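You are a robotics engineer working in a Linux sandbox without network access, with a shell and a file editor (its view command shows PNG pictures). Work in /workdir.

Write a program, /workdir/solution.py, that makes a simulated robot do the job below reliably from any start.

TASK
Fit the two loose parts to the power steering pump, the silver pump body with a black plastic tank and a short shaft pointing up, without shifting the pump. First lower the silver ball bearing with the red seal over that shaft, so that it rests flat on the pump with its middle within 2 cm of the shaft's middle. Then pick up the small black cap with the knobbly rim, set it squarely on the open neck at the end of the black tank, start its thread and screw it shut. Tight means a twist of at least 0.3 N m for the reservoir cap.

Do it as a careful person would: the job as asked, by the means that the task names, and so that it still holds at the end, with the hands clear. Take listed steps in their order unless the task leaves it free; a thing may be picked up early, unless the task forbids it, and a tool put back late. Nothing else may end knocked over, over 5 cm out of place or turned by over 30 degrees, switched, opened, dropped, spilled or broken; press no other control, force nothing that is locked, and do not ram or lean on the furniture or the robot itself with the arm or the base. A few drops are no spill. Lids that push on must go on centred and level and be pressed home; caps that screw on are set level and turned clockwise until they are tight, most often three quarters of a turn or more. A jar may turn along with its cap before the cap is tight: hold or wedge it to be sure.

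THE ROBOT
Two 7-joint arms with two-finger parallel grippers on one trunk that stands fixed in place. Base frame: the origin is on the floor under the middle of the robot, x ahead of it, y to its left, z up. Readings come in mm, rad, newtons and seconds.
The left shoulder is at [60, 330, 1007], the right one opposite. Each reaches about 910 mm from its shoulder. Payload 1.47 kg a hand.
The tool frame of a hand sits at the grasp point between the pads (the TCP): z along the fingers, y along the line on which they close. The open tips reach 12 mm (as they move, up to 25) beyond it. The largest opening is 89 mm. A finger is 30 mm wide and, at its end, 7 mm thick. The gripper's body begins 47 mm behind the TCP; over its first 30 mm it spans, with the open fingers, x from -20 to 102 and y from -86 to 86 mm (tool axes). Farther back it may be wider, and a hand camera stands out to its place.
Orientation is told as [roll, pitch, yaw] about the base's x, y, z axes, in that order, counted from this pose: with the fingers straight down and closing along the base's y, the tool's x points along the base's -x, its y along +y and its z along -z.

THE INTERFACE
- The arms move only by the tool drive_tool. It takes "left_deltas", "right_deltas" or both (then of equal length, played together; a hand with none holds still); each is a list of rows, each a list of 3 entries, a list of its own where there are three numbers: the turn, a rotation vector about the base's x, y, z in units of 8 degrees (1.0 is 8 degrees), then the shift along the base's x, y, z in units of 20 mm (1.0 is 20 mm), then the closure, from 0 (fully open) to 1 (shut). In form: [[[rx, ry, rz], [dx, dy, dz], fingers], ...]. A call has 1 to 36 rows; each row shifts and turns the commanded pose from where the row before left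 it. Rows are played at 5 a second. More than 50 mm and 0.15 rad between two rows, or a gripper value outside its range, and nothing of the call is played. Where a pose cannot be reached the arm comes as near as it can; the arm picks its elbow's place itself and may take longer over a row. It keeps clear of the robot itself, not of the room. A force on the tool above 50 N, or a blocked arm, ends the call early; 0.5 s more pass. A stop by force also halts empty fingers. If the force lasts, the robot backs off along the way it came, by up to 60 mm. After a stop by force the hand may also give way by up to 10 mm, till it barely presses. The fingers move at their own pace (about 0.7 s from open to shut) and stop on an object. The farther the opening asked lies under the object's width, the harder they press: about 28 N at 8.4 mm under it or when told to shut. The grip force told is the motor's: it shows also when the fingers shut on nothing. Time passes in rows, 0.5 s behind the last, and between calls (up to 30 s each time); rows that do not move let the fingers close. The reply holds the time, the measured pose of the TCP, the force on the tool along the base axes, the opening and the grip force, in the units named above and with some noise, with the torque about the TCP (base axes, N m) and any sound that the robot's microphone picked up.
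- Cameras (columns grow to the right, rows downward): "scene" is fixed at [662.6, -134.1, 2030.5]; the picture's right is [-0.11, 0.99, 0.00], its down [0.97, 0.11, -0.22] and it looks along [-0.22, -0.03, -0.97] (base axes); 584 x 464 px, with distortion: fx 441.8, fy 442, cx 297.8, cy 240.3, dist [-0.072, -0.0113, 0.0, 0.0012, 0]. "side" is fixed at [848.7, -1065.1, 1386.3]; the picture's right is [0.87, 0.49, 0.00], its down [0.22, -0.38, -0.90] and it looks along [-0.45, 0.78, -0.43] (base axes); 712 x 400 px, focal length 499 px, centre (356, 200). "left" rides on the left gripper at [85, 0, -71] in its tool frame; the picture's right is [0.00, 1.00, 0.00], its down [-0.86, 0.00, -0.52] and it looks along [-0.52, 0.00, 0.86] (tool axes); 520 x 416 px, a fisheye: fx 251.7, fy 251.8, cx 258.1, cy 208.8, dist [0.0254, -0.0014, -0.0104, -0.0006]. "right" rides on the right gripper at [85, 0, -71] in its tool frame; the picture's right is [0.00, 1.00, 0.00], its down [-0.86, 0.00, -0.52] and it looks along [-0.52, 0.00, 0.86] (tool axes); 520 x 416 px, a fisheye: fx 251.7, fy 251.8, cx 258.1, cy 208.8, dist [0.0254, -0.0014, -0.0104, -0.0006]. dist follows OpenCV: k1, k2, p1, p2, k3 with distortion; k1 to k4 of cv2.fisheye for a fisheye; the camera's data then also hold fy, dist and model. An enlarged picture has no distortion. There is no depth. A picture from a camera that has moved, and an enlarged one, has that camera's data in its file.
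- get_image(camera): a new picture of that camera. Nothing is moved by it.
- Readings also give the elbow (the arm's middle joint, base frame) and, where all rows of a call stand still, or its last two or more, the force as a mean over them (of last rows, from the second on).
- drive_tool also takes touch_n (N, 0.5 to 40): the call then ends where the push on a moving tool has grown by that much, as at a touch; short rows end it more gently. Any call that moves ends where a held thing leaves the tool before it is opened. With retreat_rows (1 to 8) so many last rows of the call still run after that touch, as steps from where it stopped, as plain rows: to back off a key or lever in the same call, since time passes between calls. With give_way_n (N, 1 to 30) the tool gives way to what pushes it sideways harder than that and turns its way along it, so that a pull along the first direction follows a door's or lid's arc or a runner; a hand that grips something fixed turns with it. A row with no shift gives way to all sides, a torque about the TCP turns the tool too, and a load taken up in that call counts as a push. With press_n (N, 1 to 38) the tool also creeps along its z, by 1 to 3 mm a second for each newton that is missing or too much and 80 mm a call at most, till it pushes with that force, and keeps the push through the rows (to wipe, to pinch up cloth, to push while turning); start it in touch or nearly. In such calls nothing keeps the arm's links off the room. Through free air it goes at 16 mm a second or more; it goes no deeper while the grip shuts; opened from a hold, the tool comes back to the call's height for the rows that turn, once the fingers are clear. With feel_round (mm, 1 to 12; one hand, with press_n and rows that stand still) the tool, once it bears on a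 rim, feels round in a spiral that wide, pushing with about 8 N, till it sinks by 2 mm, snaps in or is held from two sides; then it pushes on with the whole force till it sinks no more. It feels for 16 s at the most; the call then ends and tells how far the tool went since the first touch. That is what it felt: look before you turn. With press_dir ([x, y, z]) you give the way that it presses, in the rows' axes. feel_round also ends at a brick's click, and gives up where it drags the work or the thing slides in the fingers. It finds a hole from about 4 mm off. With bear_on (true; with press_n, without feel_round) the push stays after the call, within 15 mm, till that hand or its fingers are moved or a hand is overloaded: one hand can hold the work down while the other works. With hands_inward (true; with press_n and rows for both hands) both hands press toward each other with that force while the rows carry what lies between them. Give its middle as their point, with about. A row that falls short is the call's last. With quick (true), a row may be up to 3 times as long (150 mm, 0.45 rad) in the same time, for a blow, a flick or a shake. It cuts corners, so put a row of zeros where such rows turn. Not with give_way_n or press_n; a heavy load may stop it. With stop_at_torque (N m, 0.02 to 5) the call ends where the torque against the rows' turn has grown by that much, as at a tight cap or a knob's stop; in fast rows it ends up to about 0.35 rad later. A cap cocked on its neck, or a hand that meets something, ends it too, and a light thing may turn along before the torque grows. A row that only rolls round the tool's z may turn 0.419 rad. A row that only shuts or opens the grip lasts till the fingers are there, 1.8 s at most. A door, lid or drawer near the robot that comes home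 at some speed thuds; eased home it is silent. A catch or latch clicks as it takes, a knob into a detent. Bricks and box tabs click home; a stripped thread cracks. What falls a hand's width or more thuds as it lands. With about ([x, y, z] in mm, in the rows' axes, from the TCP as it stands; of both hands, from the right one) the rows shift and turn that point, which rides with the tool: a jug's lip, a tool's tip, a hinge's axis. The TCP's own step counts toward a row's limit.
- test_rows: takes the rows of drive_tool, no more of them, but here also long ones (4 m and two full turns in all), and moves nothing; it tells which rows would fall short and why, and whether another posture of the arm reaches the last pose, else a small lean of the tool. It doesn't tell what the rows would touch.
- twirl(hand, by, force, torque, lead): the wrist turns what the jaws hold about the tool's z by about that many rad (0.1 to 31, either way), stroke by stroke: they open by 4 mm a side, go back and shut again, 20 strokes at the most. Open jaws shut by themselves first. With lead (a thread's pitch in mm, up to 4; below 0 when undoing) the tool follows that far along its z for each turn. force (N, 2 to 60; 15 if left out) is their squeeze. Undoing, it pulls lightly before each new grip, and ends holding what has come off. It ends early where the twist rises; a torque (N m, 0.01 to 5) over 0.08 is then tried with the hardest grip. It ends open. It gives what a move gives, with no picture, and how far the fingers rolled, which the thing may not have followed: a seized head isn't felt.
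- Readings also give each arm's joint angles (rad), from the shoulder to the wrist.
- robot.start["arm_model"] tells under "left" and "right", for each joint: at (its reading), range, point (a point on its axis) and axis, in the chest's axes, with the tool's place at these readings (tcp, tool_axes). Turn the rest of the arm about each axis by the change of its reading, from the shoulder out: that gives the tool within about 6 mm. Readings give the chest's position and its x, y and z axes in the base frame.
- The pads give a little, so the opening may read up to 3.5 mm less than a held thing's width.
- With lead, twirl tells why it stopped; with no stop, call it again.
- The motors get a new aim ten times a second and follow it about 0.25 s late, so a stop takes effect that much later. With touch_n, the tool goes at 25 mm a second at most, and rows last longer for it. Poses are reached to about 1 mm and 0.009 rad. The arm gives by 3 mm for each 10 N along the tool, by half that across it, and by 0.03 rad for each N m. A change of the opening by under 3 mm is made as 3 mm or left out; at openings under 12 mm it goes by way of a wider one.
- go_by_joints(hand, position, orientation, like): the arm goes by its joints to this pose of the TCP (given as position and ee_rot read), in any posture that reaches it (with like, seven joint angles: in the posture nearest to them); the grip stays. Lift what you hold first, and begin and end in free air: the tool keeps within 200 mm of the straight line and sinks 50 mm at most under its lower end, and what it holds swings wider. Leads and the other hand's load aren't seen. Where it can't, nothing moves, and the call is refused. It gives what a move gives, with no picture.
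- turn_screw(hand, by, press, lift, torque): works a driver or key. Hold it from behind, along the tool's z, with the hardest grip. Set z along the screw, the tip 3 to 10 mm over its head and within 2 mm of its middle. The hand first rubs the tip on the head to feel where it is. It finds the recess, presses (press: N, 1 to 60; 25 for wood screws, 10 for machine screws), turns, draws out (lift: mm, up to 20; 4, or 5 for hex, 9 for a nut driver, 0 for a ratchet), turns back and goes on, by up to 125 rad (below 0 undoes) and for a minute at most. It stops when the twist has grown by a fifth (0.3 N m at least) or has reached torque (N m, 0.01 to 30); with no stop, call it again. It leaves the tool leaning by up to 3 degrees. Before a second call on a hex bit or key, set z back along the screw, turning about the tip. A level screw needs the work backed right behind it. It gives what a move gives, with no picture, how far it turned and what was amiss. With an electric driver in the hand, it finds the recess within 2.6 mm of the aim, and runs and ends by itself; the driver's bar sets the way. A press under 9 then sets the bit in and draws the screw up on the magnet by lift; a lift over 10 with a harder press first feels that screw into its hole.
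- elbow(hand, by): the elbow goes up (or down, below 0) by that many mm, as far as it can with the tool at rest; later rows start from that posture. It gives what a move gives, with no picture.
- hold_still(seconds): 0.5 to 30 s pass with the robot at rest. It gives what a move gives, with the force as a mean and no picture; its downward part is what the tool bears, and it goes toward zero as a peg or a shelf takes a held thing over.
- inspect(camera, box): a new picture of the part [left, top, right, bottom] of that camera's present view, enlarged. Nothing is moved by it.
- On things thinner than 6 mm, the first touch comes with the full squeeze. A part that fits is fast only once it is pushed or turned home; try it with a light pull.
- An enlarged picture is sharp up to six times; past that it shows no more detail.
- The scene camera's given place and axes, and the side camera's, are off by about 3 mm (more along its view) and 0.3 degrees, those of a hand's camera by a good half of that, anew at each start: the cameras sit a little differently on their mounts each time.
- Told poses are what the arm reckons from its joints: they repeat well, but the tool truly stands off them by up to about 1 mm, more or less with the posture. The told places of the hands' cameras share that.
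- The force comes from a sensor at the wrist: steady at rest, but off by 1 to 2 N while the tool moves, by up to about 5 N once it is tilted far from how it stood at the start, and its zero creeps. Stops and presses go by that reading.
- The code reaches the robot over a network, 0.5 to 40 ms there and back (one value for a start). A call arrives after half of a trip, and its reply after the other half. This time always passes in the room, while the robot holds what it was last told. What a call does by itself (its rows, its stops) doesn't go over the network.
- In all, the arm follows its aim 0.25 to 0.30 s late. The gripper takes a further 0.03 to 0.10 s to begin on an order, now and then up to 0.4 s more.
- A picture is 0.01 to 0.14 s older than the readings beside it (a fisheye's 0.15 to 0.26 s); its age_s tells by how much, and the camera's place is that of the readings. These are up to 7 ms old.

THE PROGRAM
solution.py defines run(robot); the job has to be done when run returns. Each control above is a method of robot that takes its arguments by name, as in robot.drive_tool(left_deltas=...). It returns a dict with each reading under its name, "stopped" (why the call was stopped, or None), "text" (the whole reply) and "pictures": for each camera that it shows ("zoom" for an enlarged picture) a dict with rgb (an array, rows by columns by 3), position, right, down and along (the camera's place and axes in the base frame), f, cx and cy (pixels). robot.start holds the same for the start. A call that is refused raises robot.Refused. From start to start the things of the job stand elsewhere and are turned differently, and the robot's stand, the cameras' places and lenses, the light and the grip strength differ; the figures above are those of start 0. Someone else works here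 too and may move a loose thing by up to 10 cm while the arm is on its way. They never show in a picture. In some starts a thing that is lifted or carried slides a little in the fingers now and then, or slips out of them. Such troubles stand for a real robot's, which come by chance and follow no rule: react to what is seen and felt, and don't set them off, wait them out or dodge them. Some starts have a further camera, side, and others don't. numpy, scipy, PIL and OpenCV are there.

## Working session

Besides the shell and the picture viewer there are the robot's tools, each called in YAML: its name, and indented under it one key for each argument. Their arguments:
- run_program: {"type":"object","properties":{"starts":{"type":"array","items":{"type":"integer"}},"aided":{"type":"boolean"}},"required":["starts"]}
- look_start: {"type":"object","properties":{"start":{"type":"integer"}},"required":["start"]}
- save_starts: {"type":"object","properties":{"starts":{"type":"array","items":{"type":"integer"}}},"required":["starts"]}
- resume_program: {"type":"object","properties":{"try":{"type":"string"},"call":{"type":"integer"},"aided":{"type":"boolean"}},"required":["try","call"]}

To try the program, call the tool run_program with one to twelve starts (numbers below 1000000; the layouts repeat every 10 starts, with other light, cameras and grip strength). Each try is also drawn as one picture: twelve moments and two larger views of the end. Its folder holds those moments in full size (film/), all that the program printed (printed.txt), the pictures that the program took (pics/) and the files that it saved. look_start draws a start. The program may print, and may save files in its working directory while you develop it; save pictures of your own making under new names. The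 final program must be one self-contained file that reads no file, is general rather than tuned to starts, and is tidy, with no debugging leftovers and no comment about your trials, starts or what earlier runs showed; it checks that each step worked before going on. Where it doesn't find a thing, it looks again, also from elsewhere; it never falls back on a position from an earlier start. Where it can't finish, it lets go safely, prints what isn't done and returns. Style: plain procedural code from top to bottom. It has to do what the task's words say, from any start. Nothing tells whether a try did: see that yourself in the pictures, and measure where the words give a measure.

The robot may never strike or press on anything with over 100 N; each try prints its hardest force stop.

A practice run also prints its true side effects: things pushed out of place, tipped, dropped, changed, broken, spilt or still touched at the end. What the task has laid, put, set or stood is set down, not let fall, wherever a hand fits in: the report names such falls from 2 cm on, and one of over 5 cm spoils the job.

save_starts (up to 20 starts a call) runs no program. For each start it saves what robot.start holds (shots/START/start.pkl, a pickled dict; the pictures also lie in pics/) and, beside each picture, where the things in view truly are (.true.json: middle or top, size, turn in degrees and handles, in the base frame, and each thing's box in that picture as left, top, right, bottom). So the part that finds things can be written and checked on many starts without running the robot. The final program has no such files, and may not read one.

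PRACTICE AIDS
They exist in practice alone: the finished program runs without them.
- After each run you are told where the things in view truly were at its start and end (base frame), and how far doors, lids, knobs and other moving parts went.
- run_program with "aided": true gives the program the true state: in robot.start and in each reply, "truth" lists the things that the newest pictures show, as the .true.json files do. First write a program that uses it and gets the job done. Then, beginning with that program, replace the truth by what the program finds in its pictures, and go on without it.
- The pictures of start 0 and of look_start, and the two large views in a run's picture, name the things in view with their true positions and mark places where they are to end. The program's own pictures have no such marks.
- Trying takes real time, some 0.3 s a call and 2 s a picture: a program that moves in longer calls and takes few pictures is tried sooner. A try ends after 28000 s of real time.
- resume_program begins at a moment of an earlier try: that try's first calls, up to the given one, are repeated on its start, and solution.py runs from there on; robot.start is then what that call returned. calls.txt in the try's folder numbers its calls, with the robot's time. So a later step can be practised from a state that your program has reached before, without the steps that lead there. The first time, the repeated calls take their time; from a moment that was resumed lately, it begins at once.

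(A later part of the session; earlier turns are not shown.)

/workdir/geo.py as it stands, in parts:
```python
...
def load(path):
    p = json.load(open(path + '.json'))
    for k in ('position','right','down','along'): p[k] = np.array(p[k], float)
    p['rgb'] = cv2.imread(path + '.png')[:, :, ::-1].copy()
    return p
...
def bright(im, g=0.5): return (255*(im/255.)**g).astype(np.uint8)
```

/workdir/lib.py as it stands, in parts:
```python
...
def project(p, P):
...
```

View /workdir/v/a.png

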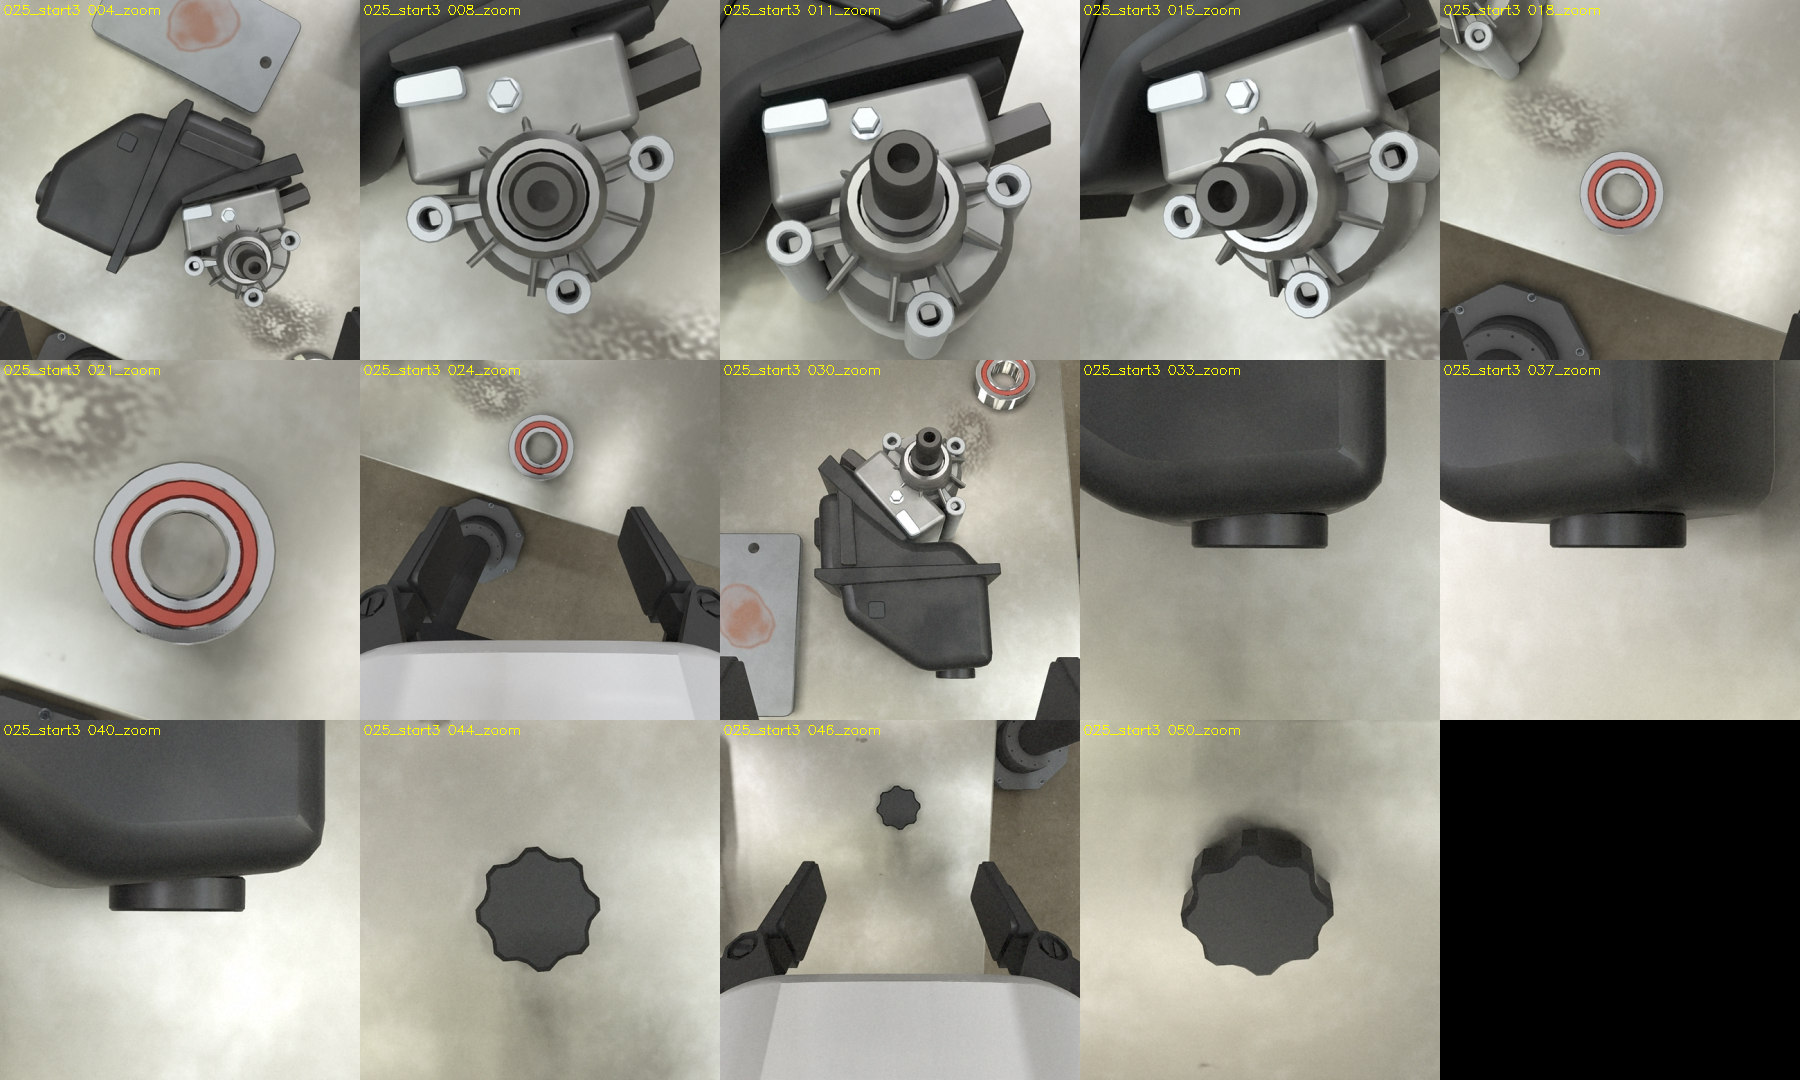

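run_program:
  starts: [0,1,2,4,5,6,7]
  aided: true

```text
start 0: the program ran to its end; ended at 41 s after 44 calls; force stops 0; side effects: none; picture: runs/026_start0/film.png
truly, at the start (base frame, mm): sealed ball bearing middle [754.0, -443.0, 868.0], turned -167.0 degrees; power steering pump middle [696.0, -56.0, 900.0], turned 0.0 degrees; reservoir cap middle [620.0, 220.0, 867.0], turned -90.0 degrees
truly, at the end (base frame, mm): sealed ball bearing middle [754.0, -443.0, 868.0], turned -167.0 degrees; power steering pump middle [696.0, -56.0, 900.0], turned 0.0 degrees; reservoir cap middle [620.0, 220.0, 867.0], turned -90.0 degrees; wire brush middle [835.0, 270.0, 880.0], turned -90.0 degrees; bare steel backing plate middle [835.0, 0.0, 865.0], turned -90.0 degrees; pump shaft middle [674.0, -122.0, 953.0], turned to 0.0 degrees (shut 0.0, open 360.0); sponge middle [835.0, 510.0, 876.0]; steering hose fitting middle [1041.0, 183.0, 870.0], turned -90.0 degrees; marked bag middle [1043.0, 324.0, 867.0], turned -90.0 degrees
truly, parts that move: pump shaft turns from 0 (shut) to 360 (open) degrees: 0 at the start, 0 to 0 on the way, 0 at the end
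b_hi short [ 2. -1.  1.]
neck2 short [-12.   0.  -1.]

start 1: the program ran to its end; ended at 42 s after 44 calls; force stops 0; side effects: none; picture: runs/026_start1/film.png
truly, at the start (base frame, mm): sealed ball bearing middle [595.0, -276.0, 868.0], turned -139.0 degrees; power steering pump middle [696.0, -6.0, 900.0], turned 0.0 degrees; reservoir cap middle [620.0, 270.0, 867.0], turned -90.0 degrees
truly, at the end (base frame, mm): sealed ball bearing middle [595.0, -276.0, 868.0], turned -139.0 degrees; power steering pump middle [696.0, -6.0, 900.0], turned 0.0 degrees; reservoir cap middle [620.0, 270.0, 867.0], turned -90.0 degrees; wire brush middle [835.0, 320.0, 880.0], turned -90.0 degrees; bare steel backing plate middle [835.0, 50.0, 865.0], turned -90.0 degrees; pump shaft middle [674.0, -73.0, 953.0], turned to 0.0 degrees (shut 0.0, open 360.0); sponge middle [835.0, 560.0, 876.0]; steering hose fitting middle [1041.0, 233.0, 870.0], turned -90.0 degrees; marked bag middle [1043.0, 374.0, 867.0], turned -90.0 degrees
truly, parts that move: pump shaft turns from 0 (shut) to 360 (open) degrees: 0 at the start, 0 to 0 on the way, 0 at the end
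neck2 short [-11.   1.  -1.]

start 2: the program ran to its end; ended at 39 s after 44 calls; force stops 0; side effects: none; picture: runs/026_start2/film.png
truly, at the start (base frame, mm): sealed ball bearing middle [565.0, -406.0, 868.0], turned -110.0 degrees; power steering pump middle [646.0, -6.0, 900.0], turned 0.0 degrees; pump shaft middle [624.0, -73.0, 953.0], turned to 0.0 degrees (shut 0.0, open 360.0); reservoir cap middle [570.0, 270.0, 867.0], turned -90.0 degrees
truly, at the end (base frame, mm): sealed ball bearing middle [565.0, -406.0, 868.0], turned -110.0 degrees; power steering pump middle [646.0, -6.0, 900.0], turned 0.0 degrees; reservoir cap middle [570.0, 270.0, 867.0], turned -90.0 degrees; wire brush middle [785.0, 320.0, 880.0], turned -90.0 degrees; bare steel backing plate middle [785.0, 50.0, 865.0], turned -90.0 degrees; pump shaft middle [624.0, -73.0, 953.0], turned to 0.0 degrees (shut 0.0, open 360.0); sponge middle [785.0, 560.0, 876.0]; steering hose fitting middle [991.0, 233.0, 870.0], turned -90.0 degrees; marked bag middle [993.0, 374.0, 867.0], turned -90.0 degrees
truly, parts that move: pump shaft turns from 0 (shut) to 360 (open) degrees: 0 at the start, 0 to 0 on the way, 0 at the end

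start 4: the program ran to its end; ended at 39 s after 44 calls; force stops 0; side effects: none; picture: runs/026_start4/film.png
truly, at the start (base frame, mm): sealed ball bearing middle [711.0, -177.0, 868.0], turned 26.0 degrees; power steering pump middle [696.0, -6.0, 900.0], turned 0.0 degrees; pump shaft middle [674.0, -73.0, 953.0], turned to 0.0 degrees (shut 0.0, open 360.0); reservoir cap middle [620.0, 270.0, 867.0], turned -90.0 degrees
truly, at the end (base frame, mm): sealed ball bearing middle [711.0, -177.0, 868.0], turned 26.0 degrees; power steering pump middle [696.0, -6.0, 900.0], turned 0.0 degrees; reservoir cap middle [620.0, 270.0, 867.0], turned -90.0 degrees; wire brush middle [835.0, 320.0, 880.0], turned -90.0 degrees; bare steel backing plate middle [835.0, 50.0, 865.0], turned -90.0 degrees; pump shaft middle [674.0, -73.0, 953.0], turned to 0.0 degrees (shut 0.0, open 360.0); sponge middle [835.0, 560.0, 876.0]; marked bag middle [1043.0, 374.0, 867.0], turned -90.0 degrees
truly, parts that move: pump shaft turns from 0 (shut) to 360 (open) degrees: 0 at the start, 0 to 0 on the way, 0 at the end
neck2 short [-10.   0.  -1.]

start 5: the program ran to its end; ended at 40 s after 44 calls; force stops 0; side effects: none; picture: runs/026_start5/film.png
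truly, at the start (base frame, mm): sealed ball bearing middle [568.0, -381.0, 868.0], turned 77.0 degrees; power steering pump middle [646.0, -56.0, 900.0], turned 0.0 degrees; pump shaft middle [624.0, -122.0, 953.0], turned to 0.0 degrees (shut 0.0, open 360.0)
truly, at the end (base frame, mm): sealed ball bearing middle [568.0, -381.0, 868.0], turned 77.0 degrees; power steering pump middle [646.0, -56.0, 900.0], turned 0.0 degrees; reservoir cap middle [570.0, 220.0, 867.0], turned -90.0 degrees; wire brush middle [785.0, 270.0, 880.0], turned -90.0 degrees; bare steel backing plate middle [785.0, 0.0, 865.0], turned -90.0 degrees; pump shaft middle [624.0, -122.0, 953.0], turned to 0.0 degrees (shut 0.0, open 360.0); sponge middle [785.0, 510.0, 876.0]; steering hose fitting middle [991.0, 183.0, 870.0], turned -90.0 degrees; marked bag middle [993.0, 324.0, 867.0], turned -90.0 degrees
truly, parts that move: pump shaft turns from 0 (shut) to 360 (open) degrees: 0 at the start, 0 to 0 on the way, 0 at the end

start 6: the program ran to its end; ended at 37 s after 44 calls; force stops 0; side effects: none; picture: runs/026_start6/film.png
truly, at the start (base frame, mm): sealed ball bearing middle [578.0, -420.0, 868.0], turned 93.0 degrees; power steering pump middle [646.0, -6.0, 900.0], turned 0.0 degrees; reservoir cap middle [570.0, 270.0, 867.0], turned -90.0 degrees; pump shaft middle [624.0, -73.0, 953.0], turned to 0.0 degrees (shut 0.0, open 360.0)
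truly, at the end (base frame, mm): sealed ball bearing middle [578.0, -420.0, 868.0], turned 93.0 degrees; power steering pump middle [646.0, -6.0, 900.0], turned 0.0 degrees; reservoir cap middle [570.0, 270.0, 867.0], turned -90.0 degrees; wire brush middle [785.0, 320.0, 880.0], turned -90.0 degrees; bare steel backing plate middle [785.0, 50.0, 865.0], turned -90.0 degrees; pump shaft middle [624.0, -73.0, 953.0], turned to 0.0 degrees (shut 0.0, open 360.0); sponge middle [785.0, 560.0, 876.0]; steering hose fitting middle [991.0, 233.0, 870.0], turned -90.0 degrees; marked bag middle [993.0, 374.0, 867.0], turned -90.0 degrees
truly, parts that move: pump shaft turns from 0 (shut) to 360 (open) degrees: 0 at the start, 0 to 0 on the way, 0 at the end

start 7: the program ran to its end; ended at 40 s after 44 calls; force stops 0; side effects: none; picture: runs/026_start7/film.png
truly, at the start (base frame, mm): sealed ball bearing middle [676.0, -363.0, 868.0], turned 103.0 degrees; power steering pump middle [646.0, -56.0, 900.0], turned 0.0 degrees; reservoir cap middle [570.0, 220.0, 867.0], turned -90.0 degrees; pump shaft middle [624.0, -123.0, 953.0], turned to 0.0 degrees (shut 0.0, open 360.0)
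truly, at the end (base frame, mm): sealed ball bearing middle [676.0, -363.0, 868.0], turned 103.0 degrees; power steering pump middle [646.0, -56.0, 900.0], turned 0.0 degrees; reservoir cap middle [570.0, 220.0, 867.0], turned -90.0 degrees; wire brush middle [785.0, 270.0, 880.0], turned -90.0 degrees; bare steel backing plate middle [785.0, 0.0, 865.0], turned -90.0 degrees; pump shaft middle [624.0, -123.0, 953.0], turned to 0.0 degrees (shut 0.0, open 360.0); sponge middle [785.0, 510.0, 876.0]; steering hose fitting middle [991.0, 183.0, 870.0], turned -90.0 degrees; marked bag middle [993.0, 324.0, 867.0], turned -90.0 degrees
truly, parts that move: pump shaft turns from 0 (shut) to 360 (open) degrees: 0 at the start, 0 to 0 on the way, 0 at the end
```

```bash
cd /workdir; cat > data.py <<'EOF'
import pickle, glob, numpy as np, cv2
def surveys():
    out = {}
    for f in sorted(glob.glob('runs/02[56]_start*/survey.pkl')):
        out[int(f.split('start')[1].split('/')[0])] = pickle.load(open(f, 'rb'))
    return dict(sorted(out.items()))
def shots():
    import json
    out = {}
    for d in glob.glob('shots/*'):
        s = pickle.load(open(d + '/start.pkl', 'rb')); T = {}
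        for f in glob.glob(d + '/pics/*.true.json'):
            for t in json.load(open(f))['things']: T[t['name']] = t
        out[int(d.split('/')[1])] = (s, T)
    return dict(sorted(out.items()))
EOF
python3 - <<'EOF'
from data import *; from geo import *
D=surveys(); d=D[1]; print(d['pump'], d['b'], {k:(v['rgb'].shape, round(v['f'])) for k,v in d['pics'].items()}); print(d['pics']['b0'].keys()); print([t for t in d['truth'] if 'cap' in t['name'] or 'pump' in t['name']])
def ortho(p,c,z,half,res):
    g=np.arange(-half,half,res); X,Y=np.meshgrid(g,g,indexing='ij')
    uv=project(p,np.stack([X+c[0],Y+c[1],0*X+z],-1)).astype(np.float32)
    return cv2.remap(p['rgb'],uv[...,0],uv[...,1],cv2.INTER_LINEAR)
ims=[]
for tag,z in (('pumpR',925),('pumpL',925)):
    im=bright(ortho(d['pics'][tag],d['pump'],z,125,0.28),0.6)
    for k in range(-120,121,20):
        i=int((k+125)/0.28); cv2.line(im,(i,0),(i,im.shape[0]),(0,200,255),1); cv2.line(im,(0,i),(im.shape[1],i),(0,200,255),1)
        cv2.putText(im,str(k),(i+2,12),0,0.45,(255,0,0),1); cv2.putText(im,str(k),(2,i-2),0,0.45,(255,0,0),1)
    ims.append(im)
cv2.imwrite('v/a.png',np.hstack(ims)[:,:,::-1])
EOF
```

```text
[696.  -6. 900.] [ 595. -276.  868.] {'pumpR': ((520, 520, 3), 548), 'shaft0': ((520, 520, 3), 882), 'shaft1': ((520, 520, 3), 860), 'shaft2': ((520, 520, 3), 876), 'b_hi': ((520, 520, 3), 561), 'b0': ((520, 520, 3), 798), 'fingR': ((520, 520, 3), 287), 'pumpL': ((520, 520, 3), 548), 'neck0': ((520, 520, 3), 1180), 'neck1': ((520, 520, 3), 1179), 'neck2': ((520, 520, 3), 1152), 'c0': ((520, 520, 3), 799), 'fingL': ((520, 520, 3), 285), 'c1': ((520, 520, 3), 943)}
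dict_keys(['position', 'right', 'down', 'along', 'f', 'cx', 'cy', 'age_s', 'rgb', 'R', 'p', 'op', 'h'])
[{'name': 'power steering pump', 'centre': [696.0, -6.0, 900.0], 'size': [145.0, 80.0, 212.0], 'yaw': 0.0, 'tilt': 90, 'foot_top_z': [860.0, 940.0]}, {'name': 'reservoir cap', 'centre': [620.0, 270.0, 867.0], 'size': [44.0, 44.0, 15.0], 'yaw': -90.0, 'tilt': 0, 'foot_top_z': [860.0, 875.0]}, {'name': 'pump shaft', 'centre': [674.0, -73.0, 953.0], 'moves': 'turns', 'axis': [0.0, 0.0, 1.0], 'pivot': [674.0, -73.0, 860.0], 'now': 0.0, 'shut_open': [0.0, 360.0]}]
```

View /workdir/v/a.png

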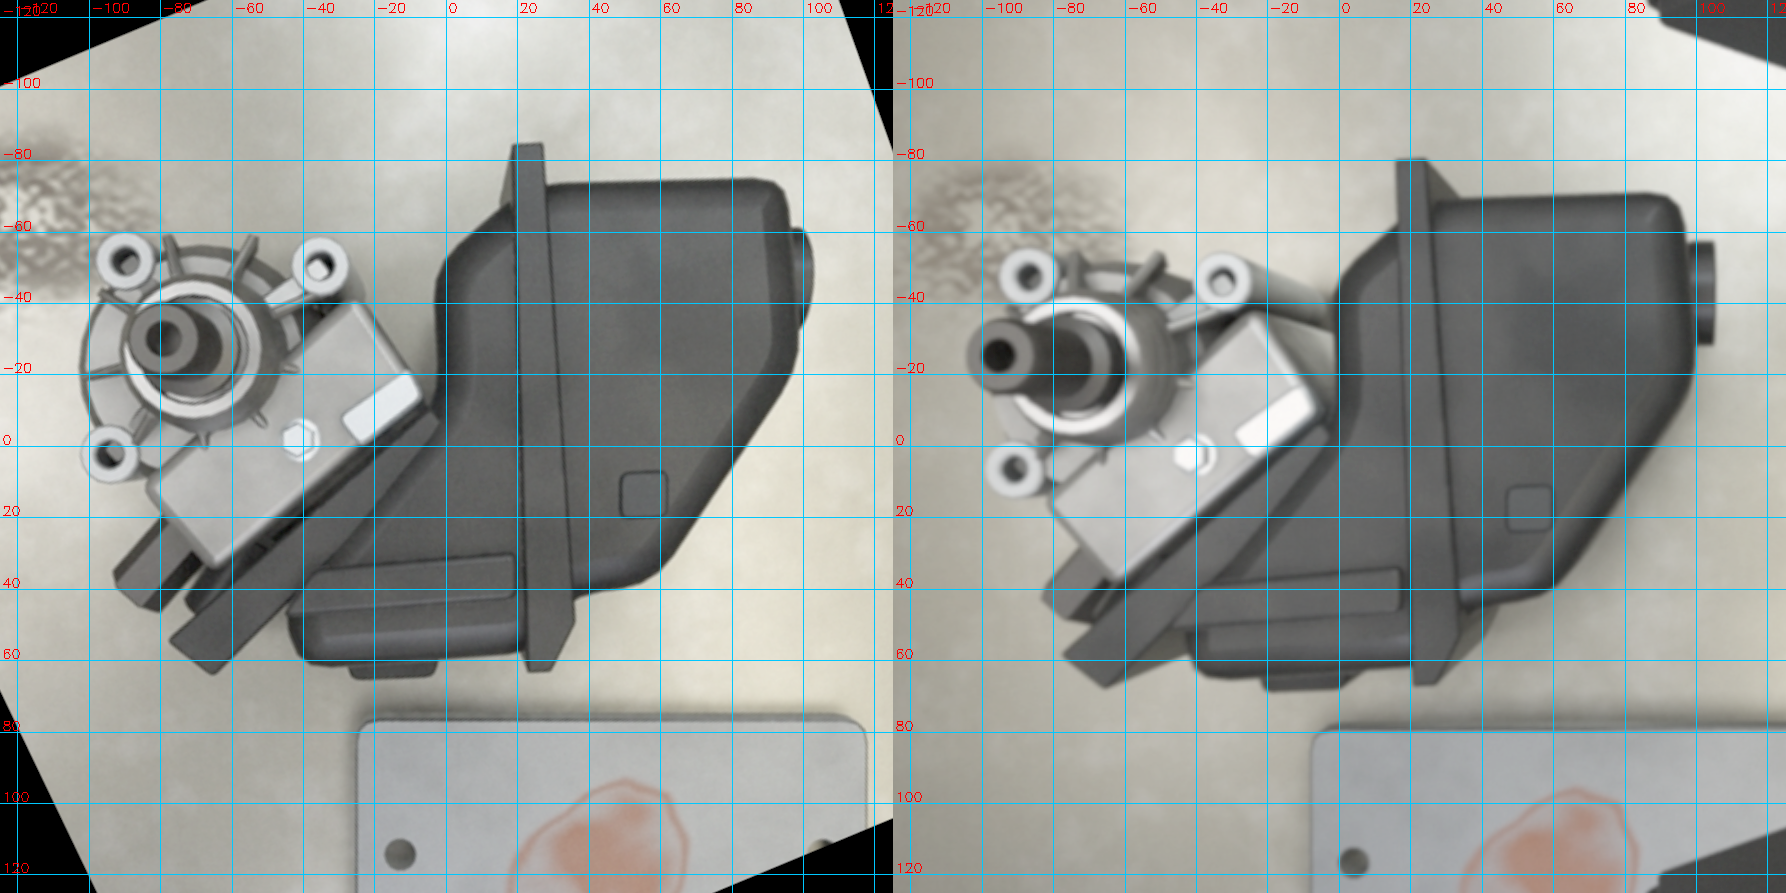

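```bash
cd /workdir; cat > p1.py <<'EOF'
import cv2
import numpy as np
from scipy.spatial.transform import Rotation

UP = np.array([0.0, 0.0, 1.0])


def unit(v):
    return np.asarray(v, float) / np.linalg.norm(v)


def spin(axis, degrees):
    return Rotation.from_rotvec(np.radians(degrees) * np.asarray(axis, float)).as_matrix()


def prism(corners, low, high):
    return np.array([(x, y, z) for x, y in corners for z in (low, high)], float)


def box(x0, x1, y0, y1, z0, z1):
    return prism([(x0, y0), (x0, y1), (x1, y0), (x1, y1)], z0, z1)


def circle(radius, z, x=0.0, y=0.0, degrees=np.arange(0, 360, 7.5)):
    a = np.radians(degrees)
    return np.column_stack([x + radius * np.cos(a), y + radius * np.sin(a), np.full(len(a), z)])


def placed(solids, centre, axes):
    return [solid @ axes.T + centre for solid in solids]


def project(pic, points):
    q = (np.asarray(points, float) - pic['position']) @ np.array([pic['right'], pic['down'], pic['along']]).T
    x, y, z = q[..., 0], q[..., 1], q[..., 2]
    k = pic.get('dist')
    if pic.get('model') == 'fisheye':
        r = np.hypot(x, y) + 1e-9
        t = np.arctan2(r, z)
        scale = t * (1 + k[0] * t**2 + k[1] * t**4 + k[2] * t**6 + k[3] * t**8) / r
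        u, v = x * scale, y * scale
    else:
        u, v = x / np.maximum(z, 1), y / np.maximum(z, 1)
        if k is not None:
            r2 = np.minimum(u * u + v * v, 1.5)
            scale = 1 + k[0] * r2 + k[1] * r2**2 + k[4] * r2**3
            u, v = (u * scale + 2 * k[2] * u * v + k[3] * (r2 + 2 * u * u),
                    v * scale + 2 * k[3] * u * v + k[2] * (r2 + 2 * v * v))
    return np.stack([pic['f'] * u + pic['cx'], pic.get('fy', pic['f']) * v + pic['cy']], -1)


def sample(image, uv):
    uv = uv.astype(np.float32)
    return cv2.remap(image, uv[..., 0], uv[..., 1], cv2.INTER_LINEAR)


def brightness(rgb):
    grey = rgb.astype(np.float32).mean(2)
    return grey / np.float32(np.percentile(grey, 85) + 1)


def redness(rgb):
    colour = rgb.astype(np.float32) + 8
    colour /= colour[brightness(rgb) > 0.7].mean(0)
    return (colour[..., 0] - colour[..., 1:].max(2)) / (colour[..., 0] + 0.2)


def shadow(pic, solids):
    mask = np.zeros(pic['rgb'].shape[:2], np.uint8)
    for solid in solids:
        cv2.fillConvexPoly(mask, cv2.convexHull(np.round(project(pic, solid)).astype(np.int32)), 1)
    return mask


def outline(pic, solids, covered):
    starts, ends = [], []
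    for solid in solids:
        hull = solid[cv2.convexHull(project(pic, solid).astype(np.float32), returnPoints=False).ravel()]
        starts.append(hull)
        ends.append(np.roll(hull, -1, 0))
    starts, ends = np.vstack(starts), np.vstack(ends)
    run = project(pic, ends) - project(pic, starts)
    length = np.linalg.norm(run, axis=1)
    walked = np.cumsum(length)
    marks = np.arange(1, walked[-1], 4.0)
    edge = np.searchsorted(walked, marks)
    points = ends[edge] + (starts - ends)[edge] * ((walked[edge] - marks) / length[edge])[:, None]
    normals = run[edge][:, ::-1] * [1, -1] / length[edge, None]
    clear = (1 - (shadow(pic, solids) | covered)).astype(np.float32)
    seen = sample(clear, (project(pic, points) + 2.5 * normals)[None])[0] > 0.6
    return points[seen], normals[seen]


def slopes(image, blur):
    image = cv2.GaussianBlur(image, (0, 0), blur)
    return np.dstack([cv2.Sobel(image, -1, 1, 0), cv2.Sobel(image, -1, 0, 1)]) * np.float32(blur * 2.5 / 8)


def best_shift(coarse, uv, normals, spread):
    reach = int(min(3 * spread, 240) / 3) + 1
    field = cv2.copyMakeBorder(coarse, reach, reach, reach, reach, cv2.BORDER_CONSTANT)
    score = np.zeros((2 * reach + 1, 2 * reach + 1), np.float32)
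    cells = np.clip(uv / 3, 0, np.array(coarse.shape[1::-1]) - 1).astype(int)
    for (u, v), normal in zip(cells, normals.astype(np.float32)):
        score += field[v:v + 2 * reach + 1, u:u + 2 * reach + 1] @ normal
    steps = 3.0 * np.arange(-reach, reach + 1)
    score *= np.exp(-(steps[:, None]**2 + steps**2) / (40 * spread**2))
    v, u = np.unravel_index(score.argmax(), score.shape)
    return np.array([steps[u], steps[v]])


def nearest_edges(fine, uv, normals, reach):
    steps = np.arange(-reach - 1, reach + 1.1, 0.5)
    found = sample(fine, uv[:, None] + steps[:, None] * normals[:, None])
    rise = np.einsum('ijk,ik->ij', found, normals)
    askew = np.abs(np.einsum('ijk,ik->ij', found, normals[:, ::-1] * [1, -1]))
    peak = (rise[:, 1:-1] >= rise[:, :-2]) & (rise[:, 1:-1] > rise[:, 2:])
    merit = peak * (rise - askew)[:, 1:-1] * np.exp(-0.5 * (steps[1:-1] / reach)**2)
    rows, best = np.arange(len(uv)), merit.argmax(1) + 1
    before, top, after = rise[rows, best - 1], rise[rows, best], rise[rows, best + 1]
    offset = steps[best] + 0.25 * (before - after) / np.minimum(before - 2 * top + after, -1e-6)
    return offset, np.clip(merit.max(1) / 0.08, 0, 1)


def fit(pics, model, centre, guesses, slack, hidden=()):
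    channel, layers = model
    slack = np.array(slack, float)
    views = []
    for pic in pics:
        image = channel(pic['rgb'])
        coarse = slopes(cv2.resize(image, None, fx=1 / 3, fy=1 / 3, interpolation=cv2.INTER_AREA), 1.0)
        coarse /= np.linalg.norm(coarse, axis=2, keepdims=True) + 0.15
        covered = cv2.dilate(shadow(pic, hidden), np.ones((9, 9), np.uint8))
        views.append((pic, coarse, slopes(image, 1.2), covered))
    results = []
    for axes in guesses:
        state = np.zeros(6)
        for reach in (None, 9, 7, 5, 4, 3, 3, 2, 2):
            at, now = centre + state[:3], axes @ spin([*state[3:5], 0], 1) @ spin(UP, state[5])
            rows, misses, weights = [], [], []
            for pic, coarse, fine, covered in views:
                parts = [(*outline(pic, placed(solids, at, now), covered), sign) for solids, sign in layers]
                points = np.vstack([p for p, _, _ in parts])
                normals = np.vstack([n * sign for _, n, sign in parts])
                if len(points) < 10:
                    continue
                uv = project(pic, points)
                if reach is None:
                    spread = slack[:3].max() * pic['f'] / np.linalg.norm(centre - pic['position'])
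                    miss, weight = normals @ best_shift(coarse, uv, normals, spread), np.full(len(uv), 0.05)
                else:
                    miss, weight = nearest_edges(fine, uv, normals, reach)
                    weight /= 1 + (2 * miss / reach)**2
                nudges = [*np.eye(3), *(np.cross(np.radians(a), points - at) for a in (axes[:, 0], axes[:, 1], now[:, 2]))]
                rows.append(np.column_stack([((project(pic, points + d) - uv) * normals).sum(1) for d in nudges]))
                misses.append(miss)
                weights.append(weight)
            if not rows:
                break
            rows, misses, weights = np.vstack(rows), np.concatenate(misses), np.concatenate(weights)
            pull = rows.T * weights * 0.2
            state += np.linalg.solve(pull @ rows + np.diag(slack**-2), pull @ misses - state / slack**2)
        else:
            results.append((weights.mean(), at, now))
    return max(results, key=lambda result: result[0], default=(0.0, centre, guesses[0]))
EOF
cat > t1.py <<'EOF'
from p1 import *; from data import *
import time
def lobed(degrees, radii):
    return np.vstack([circle(np.array(radii) - cut, z, degrees=np.array(degrees)) for cut, z in ((1.5, -7.5), (0, -6), (0, 6), (1.5, 7.5))])
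def capmodel(r0=19.3, r1=21.9, hh=7.5, ch=1.5, cz=1.5):
    def lobed(degrees, radii):
        return np.vstack([circle(np.array(radii) - cut, z, degrees=np.array(degrees)) for cut, z in ((ch, -hh), (0, cz-hh), (0, hh-cz), (ch, hh))])
    bar = np.array([-16.9, -5.6, 5.6, 16.9, 163.1, 174.4, 185.6, 196.9])
    return (brightness, [([lobed(bar + a, [r0, r1, r1, r0] * 2) for a in (0, 45, 90, 135)] + [lobed([a + b for a in range(0, 360, 45) for b in (-16.9, 16.9)], r0)], 1)])
CAP = capmodel()
def bear(r0=20, r1=25): return (redness, [([circle(r1, 8)], -1), ([circle(r0, 8)], 1)])
def draw(pic, model, at, R, hidden=(), g=0.6):
    im = (255 * (pic['rgb'] / 255.) ** g).astype(np.uint8).copy()
    for solids, sign in model[1]:
        P, n = outline(pic, placed(solids, at, R), cv2.dilate(shadow(pic, hidden), np.ones((9, 9), np.uint8)))
        for (u, v) in project(pic, P): cv2.circle(im, (int(round(u * 16)), int(round(v * 16))), 12, (0, 255, 0) if sign > 0 else (0, 128, 255), -1, cv2.LINE_AA, 4)
    return im
def sheet(ims, cols, size=440, out='v/a.png'):
    ims = [cv2.resize(i, (size, size), interpolation=cv2.INTER_AREA) for i in ims]
    while len(ims) % cols: ims.append(0 * ims[0])
    cv2.imwrite(out, np.vstack([np.hstack(ims[i:i + cols]) for i in range(0, len(ims), cols)])[:, :, ::-1])
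if __name__ == '__main__':
    D = surveys(); ims = []; rng = np.random.default_rng(0); np.set_printoptions(suppress=True, precision=2)
    for s, d in D.items():
        t = time.time(); P = d['pics']; c = d['c'] + [0, 0, 0.5]
        out = []
        for tags in (['c0'], ['c1'], ['c0', 'c1']):
            q, at, R = fit([P[k] for k in tags], CAP, c + rng.normal(0, 6, 3), [spin(UP, a) for a in (0, 15, 30)], [12, 12, 12, .1, .1, 30])
            out += [round(q, 2), at - c]
        ims.append(draw(P['c1'], CAP, at, R))
        q, at, R = fit([P['b0']], bear(), d['b'] + rng.normal(0, 6, 3), [np.eye(3)], [12, 12, 12, .1, .1, 1])
        ims.append(draw(P['b0'], bear(), at, R))
        print(s, *out, '| b', round(q, 2), at - d['b'], round(time.time() - t, 2))
    sheet(ims[:8], 4)
EOF
python3 t1.py
```

```text
0 0.98 [ 0.55  1.05 -1.17] 0.71 [ 0.57  1.46 -0.91] 0.77 [ 0.56  1.08 -0.47] | b 0.49 [ 0.78  1.44 -0.95] 1.2
1 0.97 [-0.01 -0.31 -2.14] 0.74 [ 0.35  0.52 -1.96] 0.62 [ 0.21 -0.24 -0.98] | b 0.51 [-3.74 -0.28 -2.77] 1.01
2 0.95 [ 0.77 -0.39 -0.71] 0.73 [ 0.75  0.48 -1.31] 0.76 [ 0.77 -0.35 -0.28] | b 0.53 [-0.76  1.55 -1.24] 1.04
3 0.96 [ 1.39  0.2  -2.74] 0.24 [ 2.03 -6.52  7.72] 0.63 [ 1.49  0.31 -1.3 ] | b 0.52 [-1.26 -1.52  2.83] 0.87
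4 0.96 [ 1.94 -0.58  1.45] 0.73 [ 1.77 -1.2   0.46] 0.67 [ 1.84 -0.72 -0.18] | b 0.5 [-0.59  1.61  0.37] 0.96
5 0.96 [-0.91 -0.96  3.14] 0.7 [-1.   -2.12  2.12] 0.57 [-0.98 -1.23  0.92] | b 0.51 [ 0.7  -0.65 -1.  ] 0.98
6 0.96 [-0.78  0.63 -1.57] 0.68 [-1.03  0.56 -1.64] 0.72 [-0.93  0.64 -1.69] | b 0.52 [-2.44  0.02 -5.14] 1.02
7 0.95 [ 1.41  2.58 -2.41] 0.33 [ 1.22 -0.07  2.71] 0.69 [ 1.42  2.68 -0.75] | b 0.51 [-2.34 -0.72 -3.93] 0.96
```

View /workdir/v/a.png

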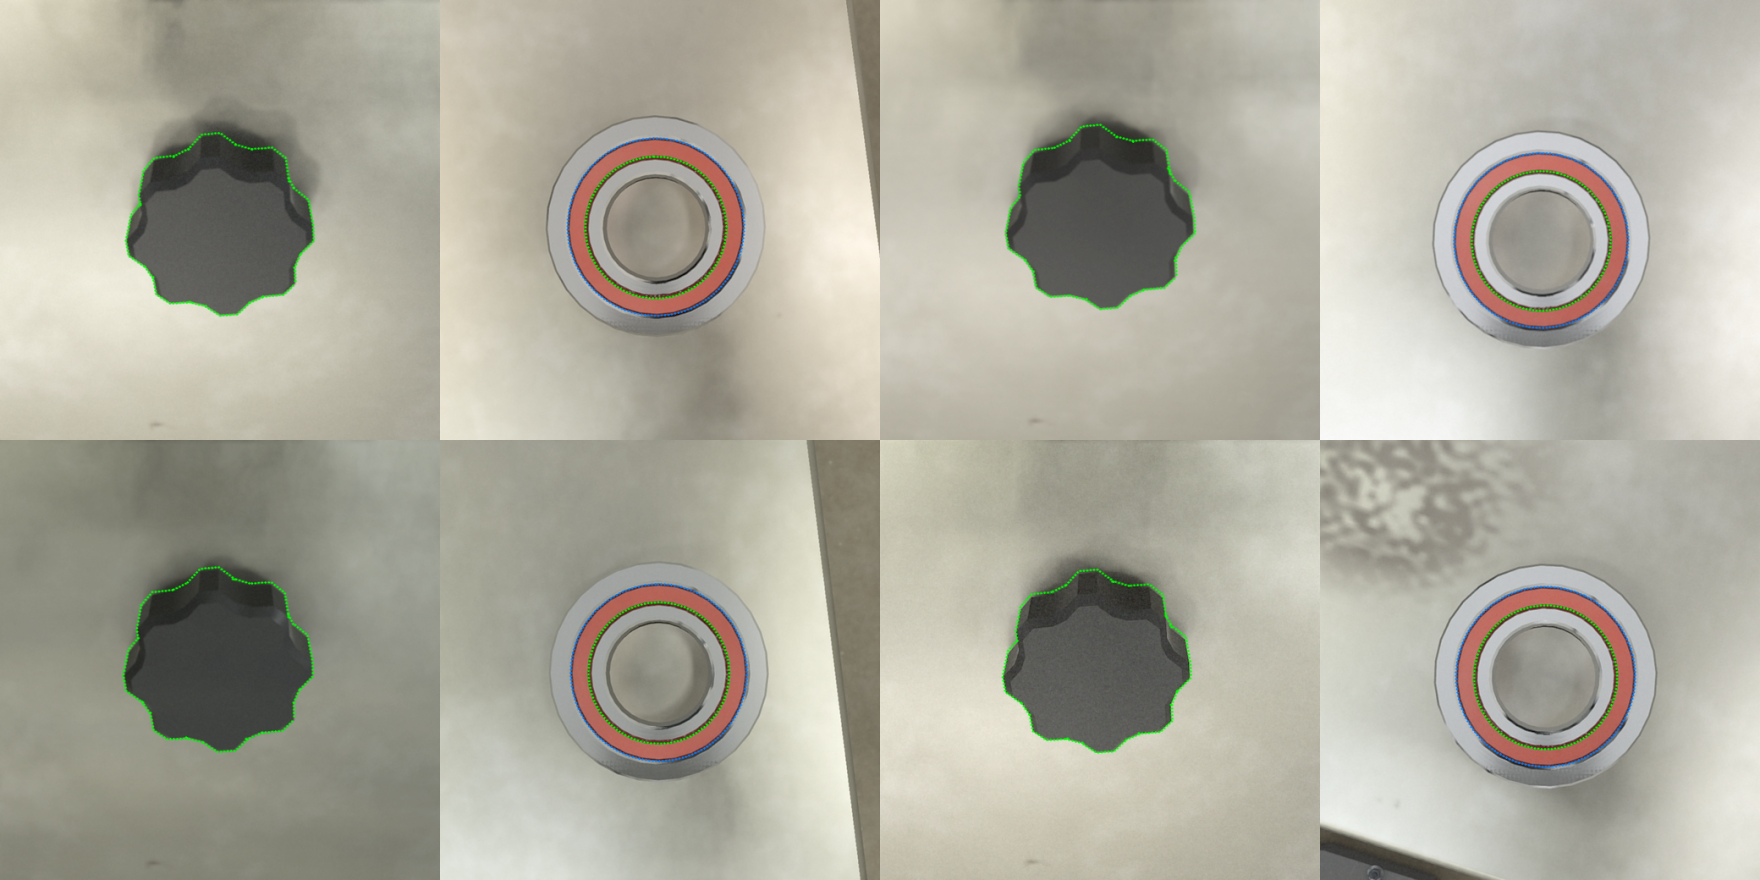

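```bash
cd /workdir; cat > t2.py <<'EOF'
from t1 import *
np.set_printoptions(suppress=True, precision=2)
D = surveys(); rng = np.random.default_rng(1)
for r0 in (19.2, 19.5, 19.8, 20.2):
    res = [fit([d['pics']['b0']], bear(r0, 25), d['b'], [np.eye(3)], [12, 12, 12, .1, .1, 1]) for d in D.values()]
    print(r0, np.mean([r[0] for r in res]).round(2), np.array([r[1][2] - 868 for r in res]))
ims = []
for s, d in D.items():
    qs = []
    for k in range(8):
        c0 = d['c'] + rng.normal(0, 6, 3)
        q, at, R = fit([d['pics']['c1']], CAP, c0, [spin(UP, a) for a in (0, 15, 30)], [12, 12, 12, .1, .1, 30]); qs.append(q)
        if q < 0.5: ims.append(draw(d['pics']['c1'], CAP, at, R)); print(c0 - d['c'], at - d['c'])
    print(s, np.array(qs))
sheet(ims[:4], 4)
EOF
python3 t2.py
```

```text
19.2 0.9 [-1.18 -1.83 -1.43  2.68 -0.06  0.21 -5.41 -4.15]
19.5 0.67 [-1.75 -2.75 -2.01  2.08 -0.41 -0.8  -5.93 -4.76]
19.8 0.53 [-1.53 -3.   -1.81  2.25  0.04 -1.18 -5.7  -4.51]
20.2 0.52 [-0.67 -2.19 -1.08  2.92  0.51 -0.37 -4.9  -3.69]
0 [0.71 0.71 0.71 0.71 0.71 0.71 0.71 0.71]
1 [0.73 0.74 0.74 0.74 0.73 0.74 0.74 0.74]
2 [0.72 0.72 0.72 0.73 0.72 0.73 0.72 0.72]
3 [0.72 0.72 0.71 0.71 0.72 0.71 0.72 0.72]
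4 [0.74 0.72 0.73 0.74 0.73 0.73 0.73 0.73]
[ 3.7  15.29 -6.01] [-1.42  2.7  -3.72]
5 [0.7  0.24 0.7  0.7  0.71 0.71 0.7  0.7 ]
[-5.4  -2.34  9.76] [-1.02 -1.72  1.67]
6 [0.7  0.7  0.7  0.33 0.7  0.7  0.69 0.7 ]
7 [0.71 0.71 0.71 0.71 0.71 0.71 0.71 0.71]
```

View /workdir/v/a.png

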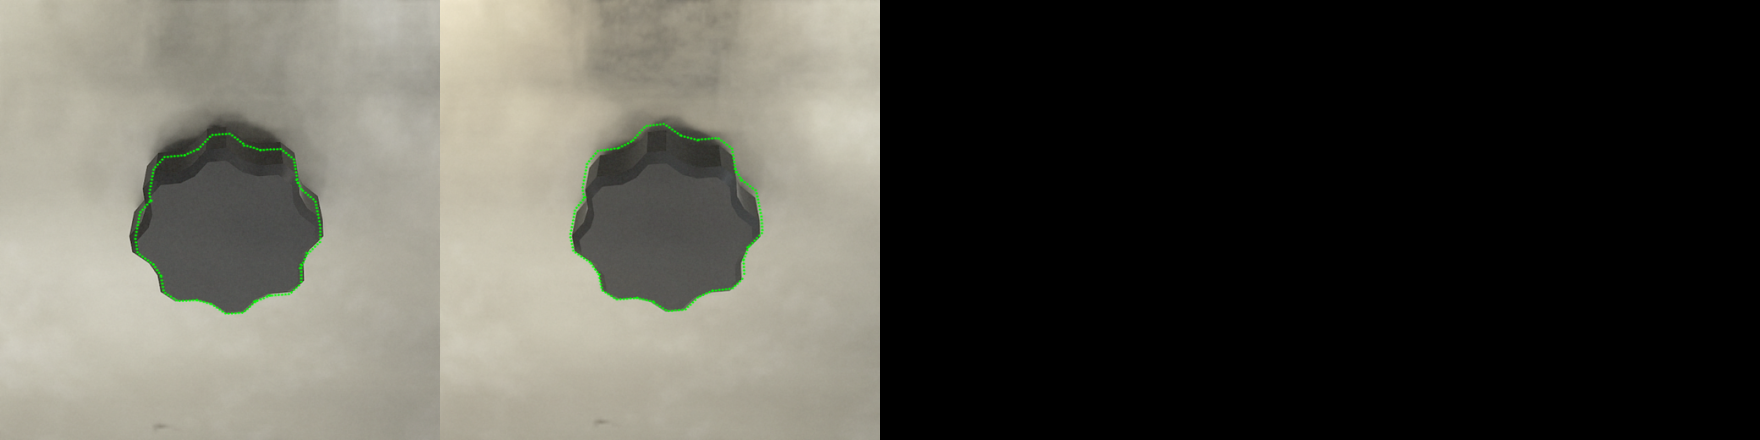

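```bash
cd /workdir; sed -i 's/for reach in (None, 9, 7, 5, 4, 3, 3, 2, 2):/for reach in (None, 18, 14, 10, 7, 5, 4, 3, 2, 2):/' p1.py; cat > t2.py <<'EOF'
from t1 import *
np.set_printoptions(suppress=True, precision=2)
D = surveys()
def intool(p):
    q = dict(p); R = p['R']; q['position'] = R.T @ (p['position'] - p['p'])
    for k in ('right', 'down', 'along'): q[k] = R.T @ p[k]
    return q
if __name__ == '__main__':
    ims = []
    for s in (1, 3):
        p = intool(D[s]['pics']['fingL']); print(p['position'], p['op'], p['along'], p['right'])
        im = (255 * (p['rgb'] / 255.) ** 0.5).astype(np.uint8)[150:380, 30:200]; k = 5
        im = cv2.resize(im, None, fx=k, fy=k, interpolation=cv2.INTER_CUBIC)
        for sy in (-1, 1):
            B = box(-15, 15, sy * 44.4, sy * 51.4, -18, 12); uv = (project(p, B) - [30, 150] + 0.5) * k
            for i in range(8):
                for j in range(i):
                    if (B[i] != B[j]).sum() == 1: cv2.line(im, tuple(uv[i].astype(int).tolist()), tuple(uv[j].astype(int).tolist()), (0, 255, 0), 1)
        ims.append(im)
    cv2.imwrite('v/a.png', np.hstack(ims)[:, :, ::-1])
EOF
python3 t2.py
```

```text
[ 85.12   0.33 -70.45] 88.8 [-0.52  0.    0.86] [ 0.  1. -0.]
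[ 85.16  -0.09 -70.54] 88.8 [-0.52 -0.    0.86] [-0.  1. -0.]
```

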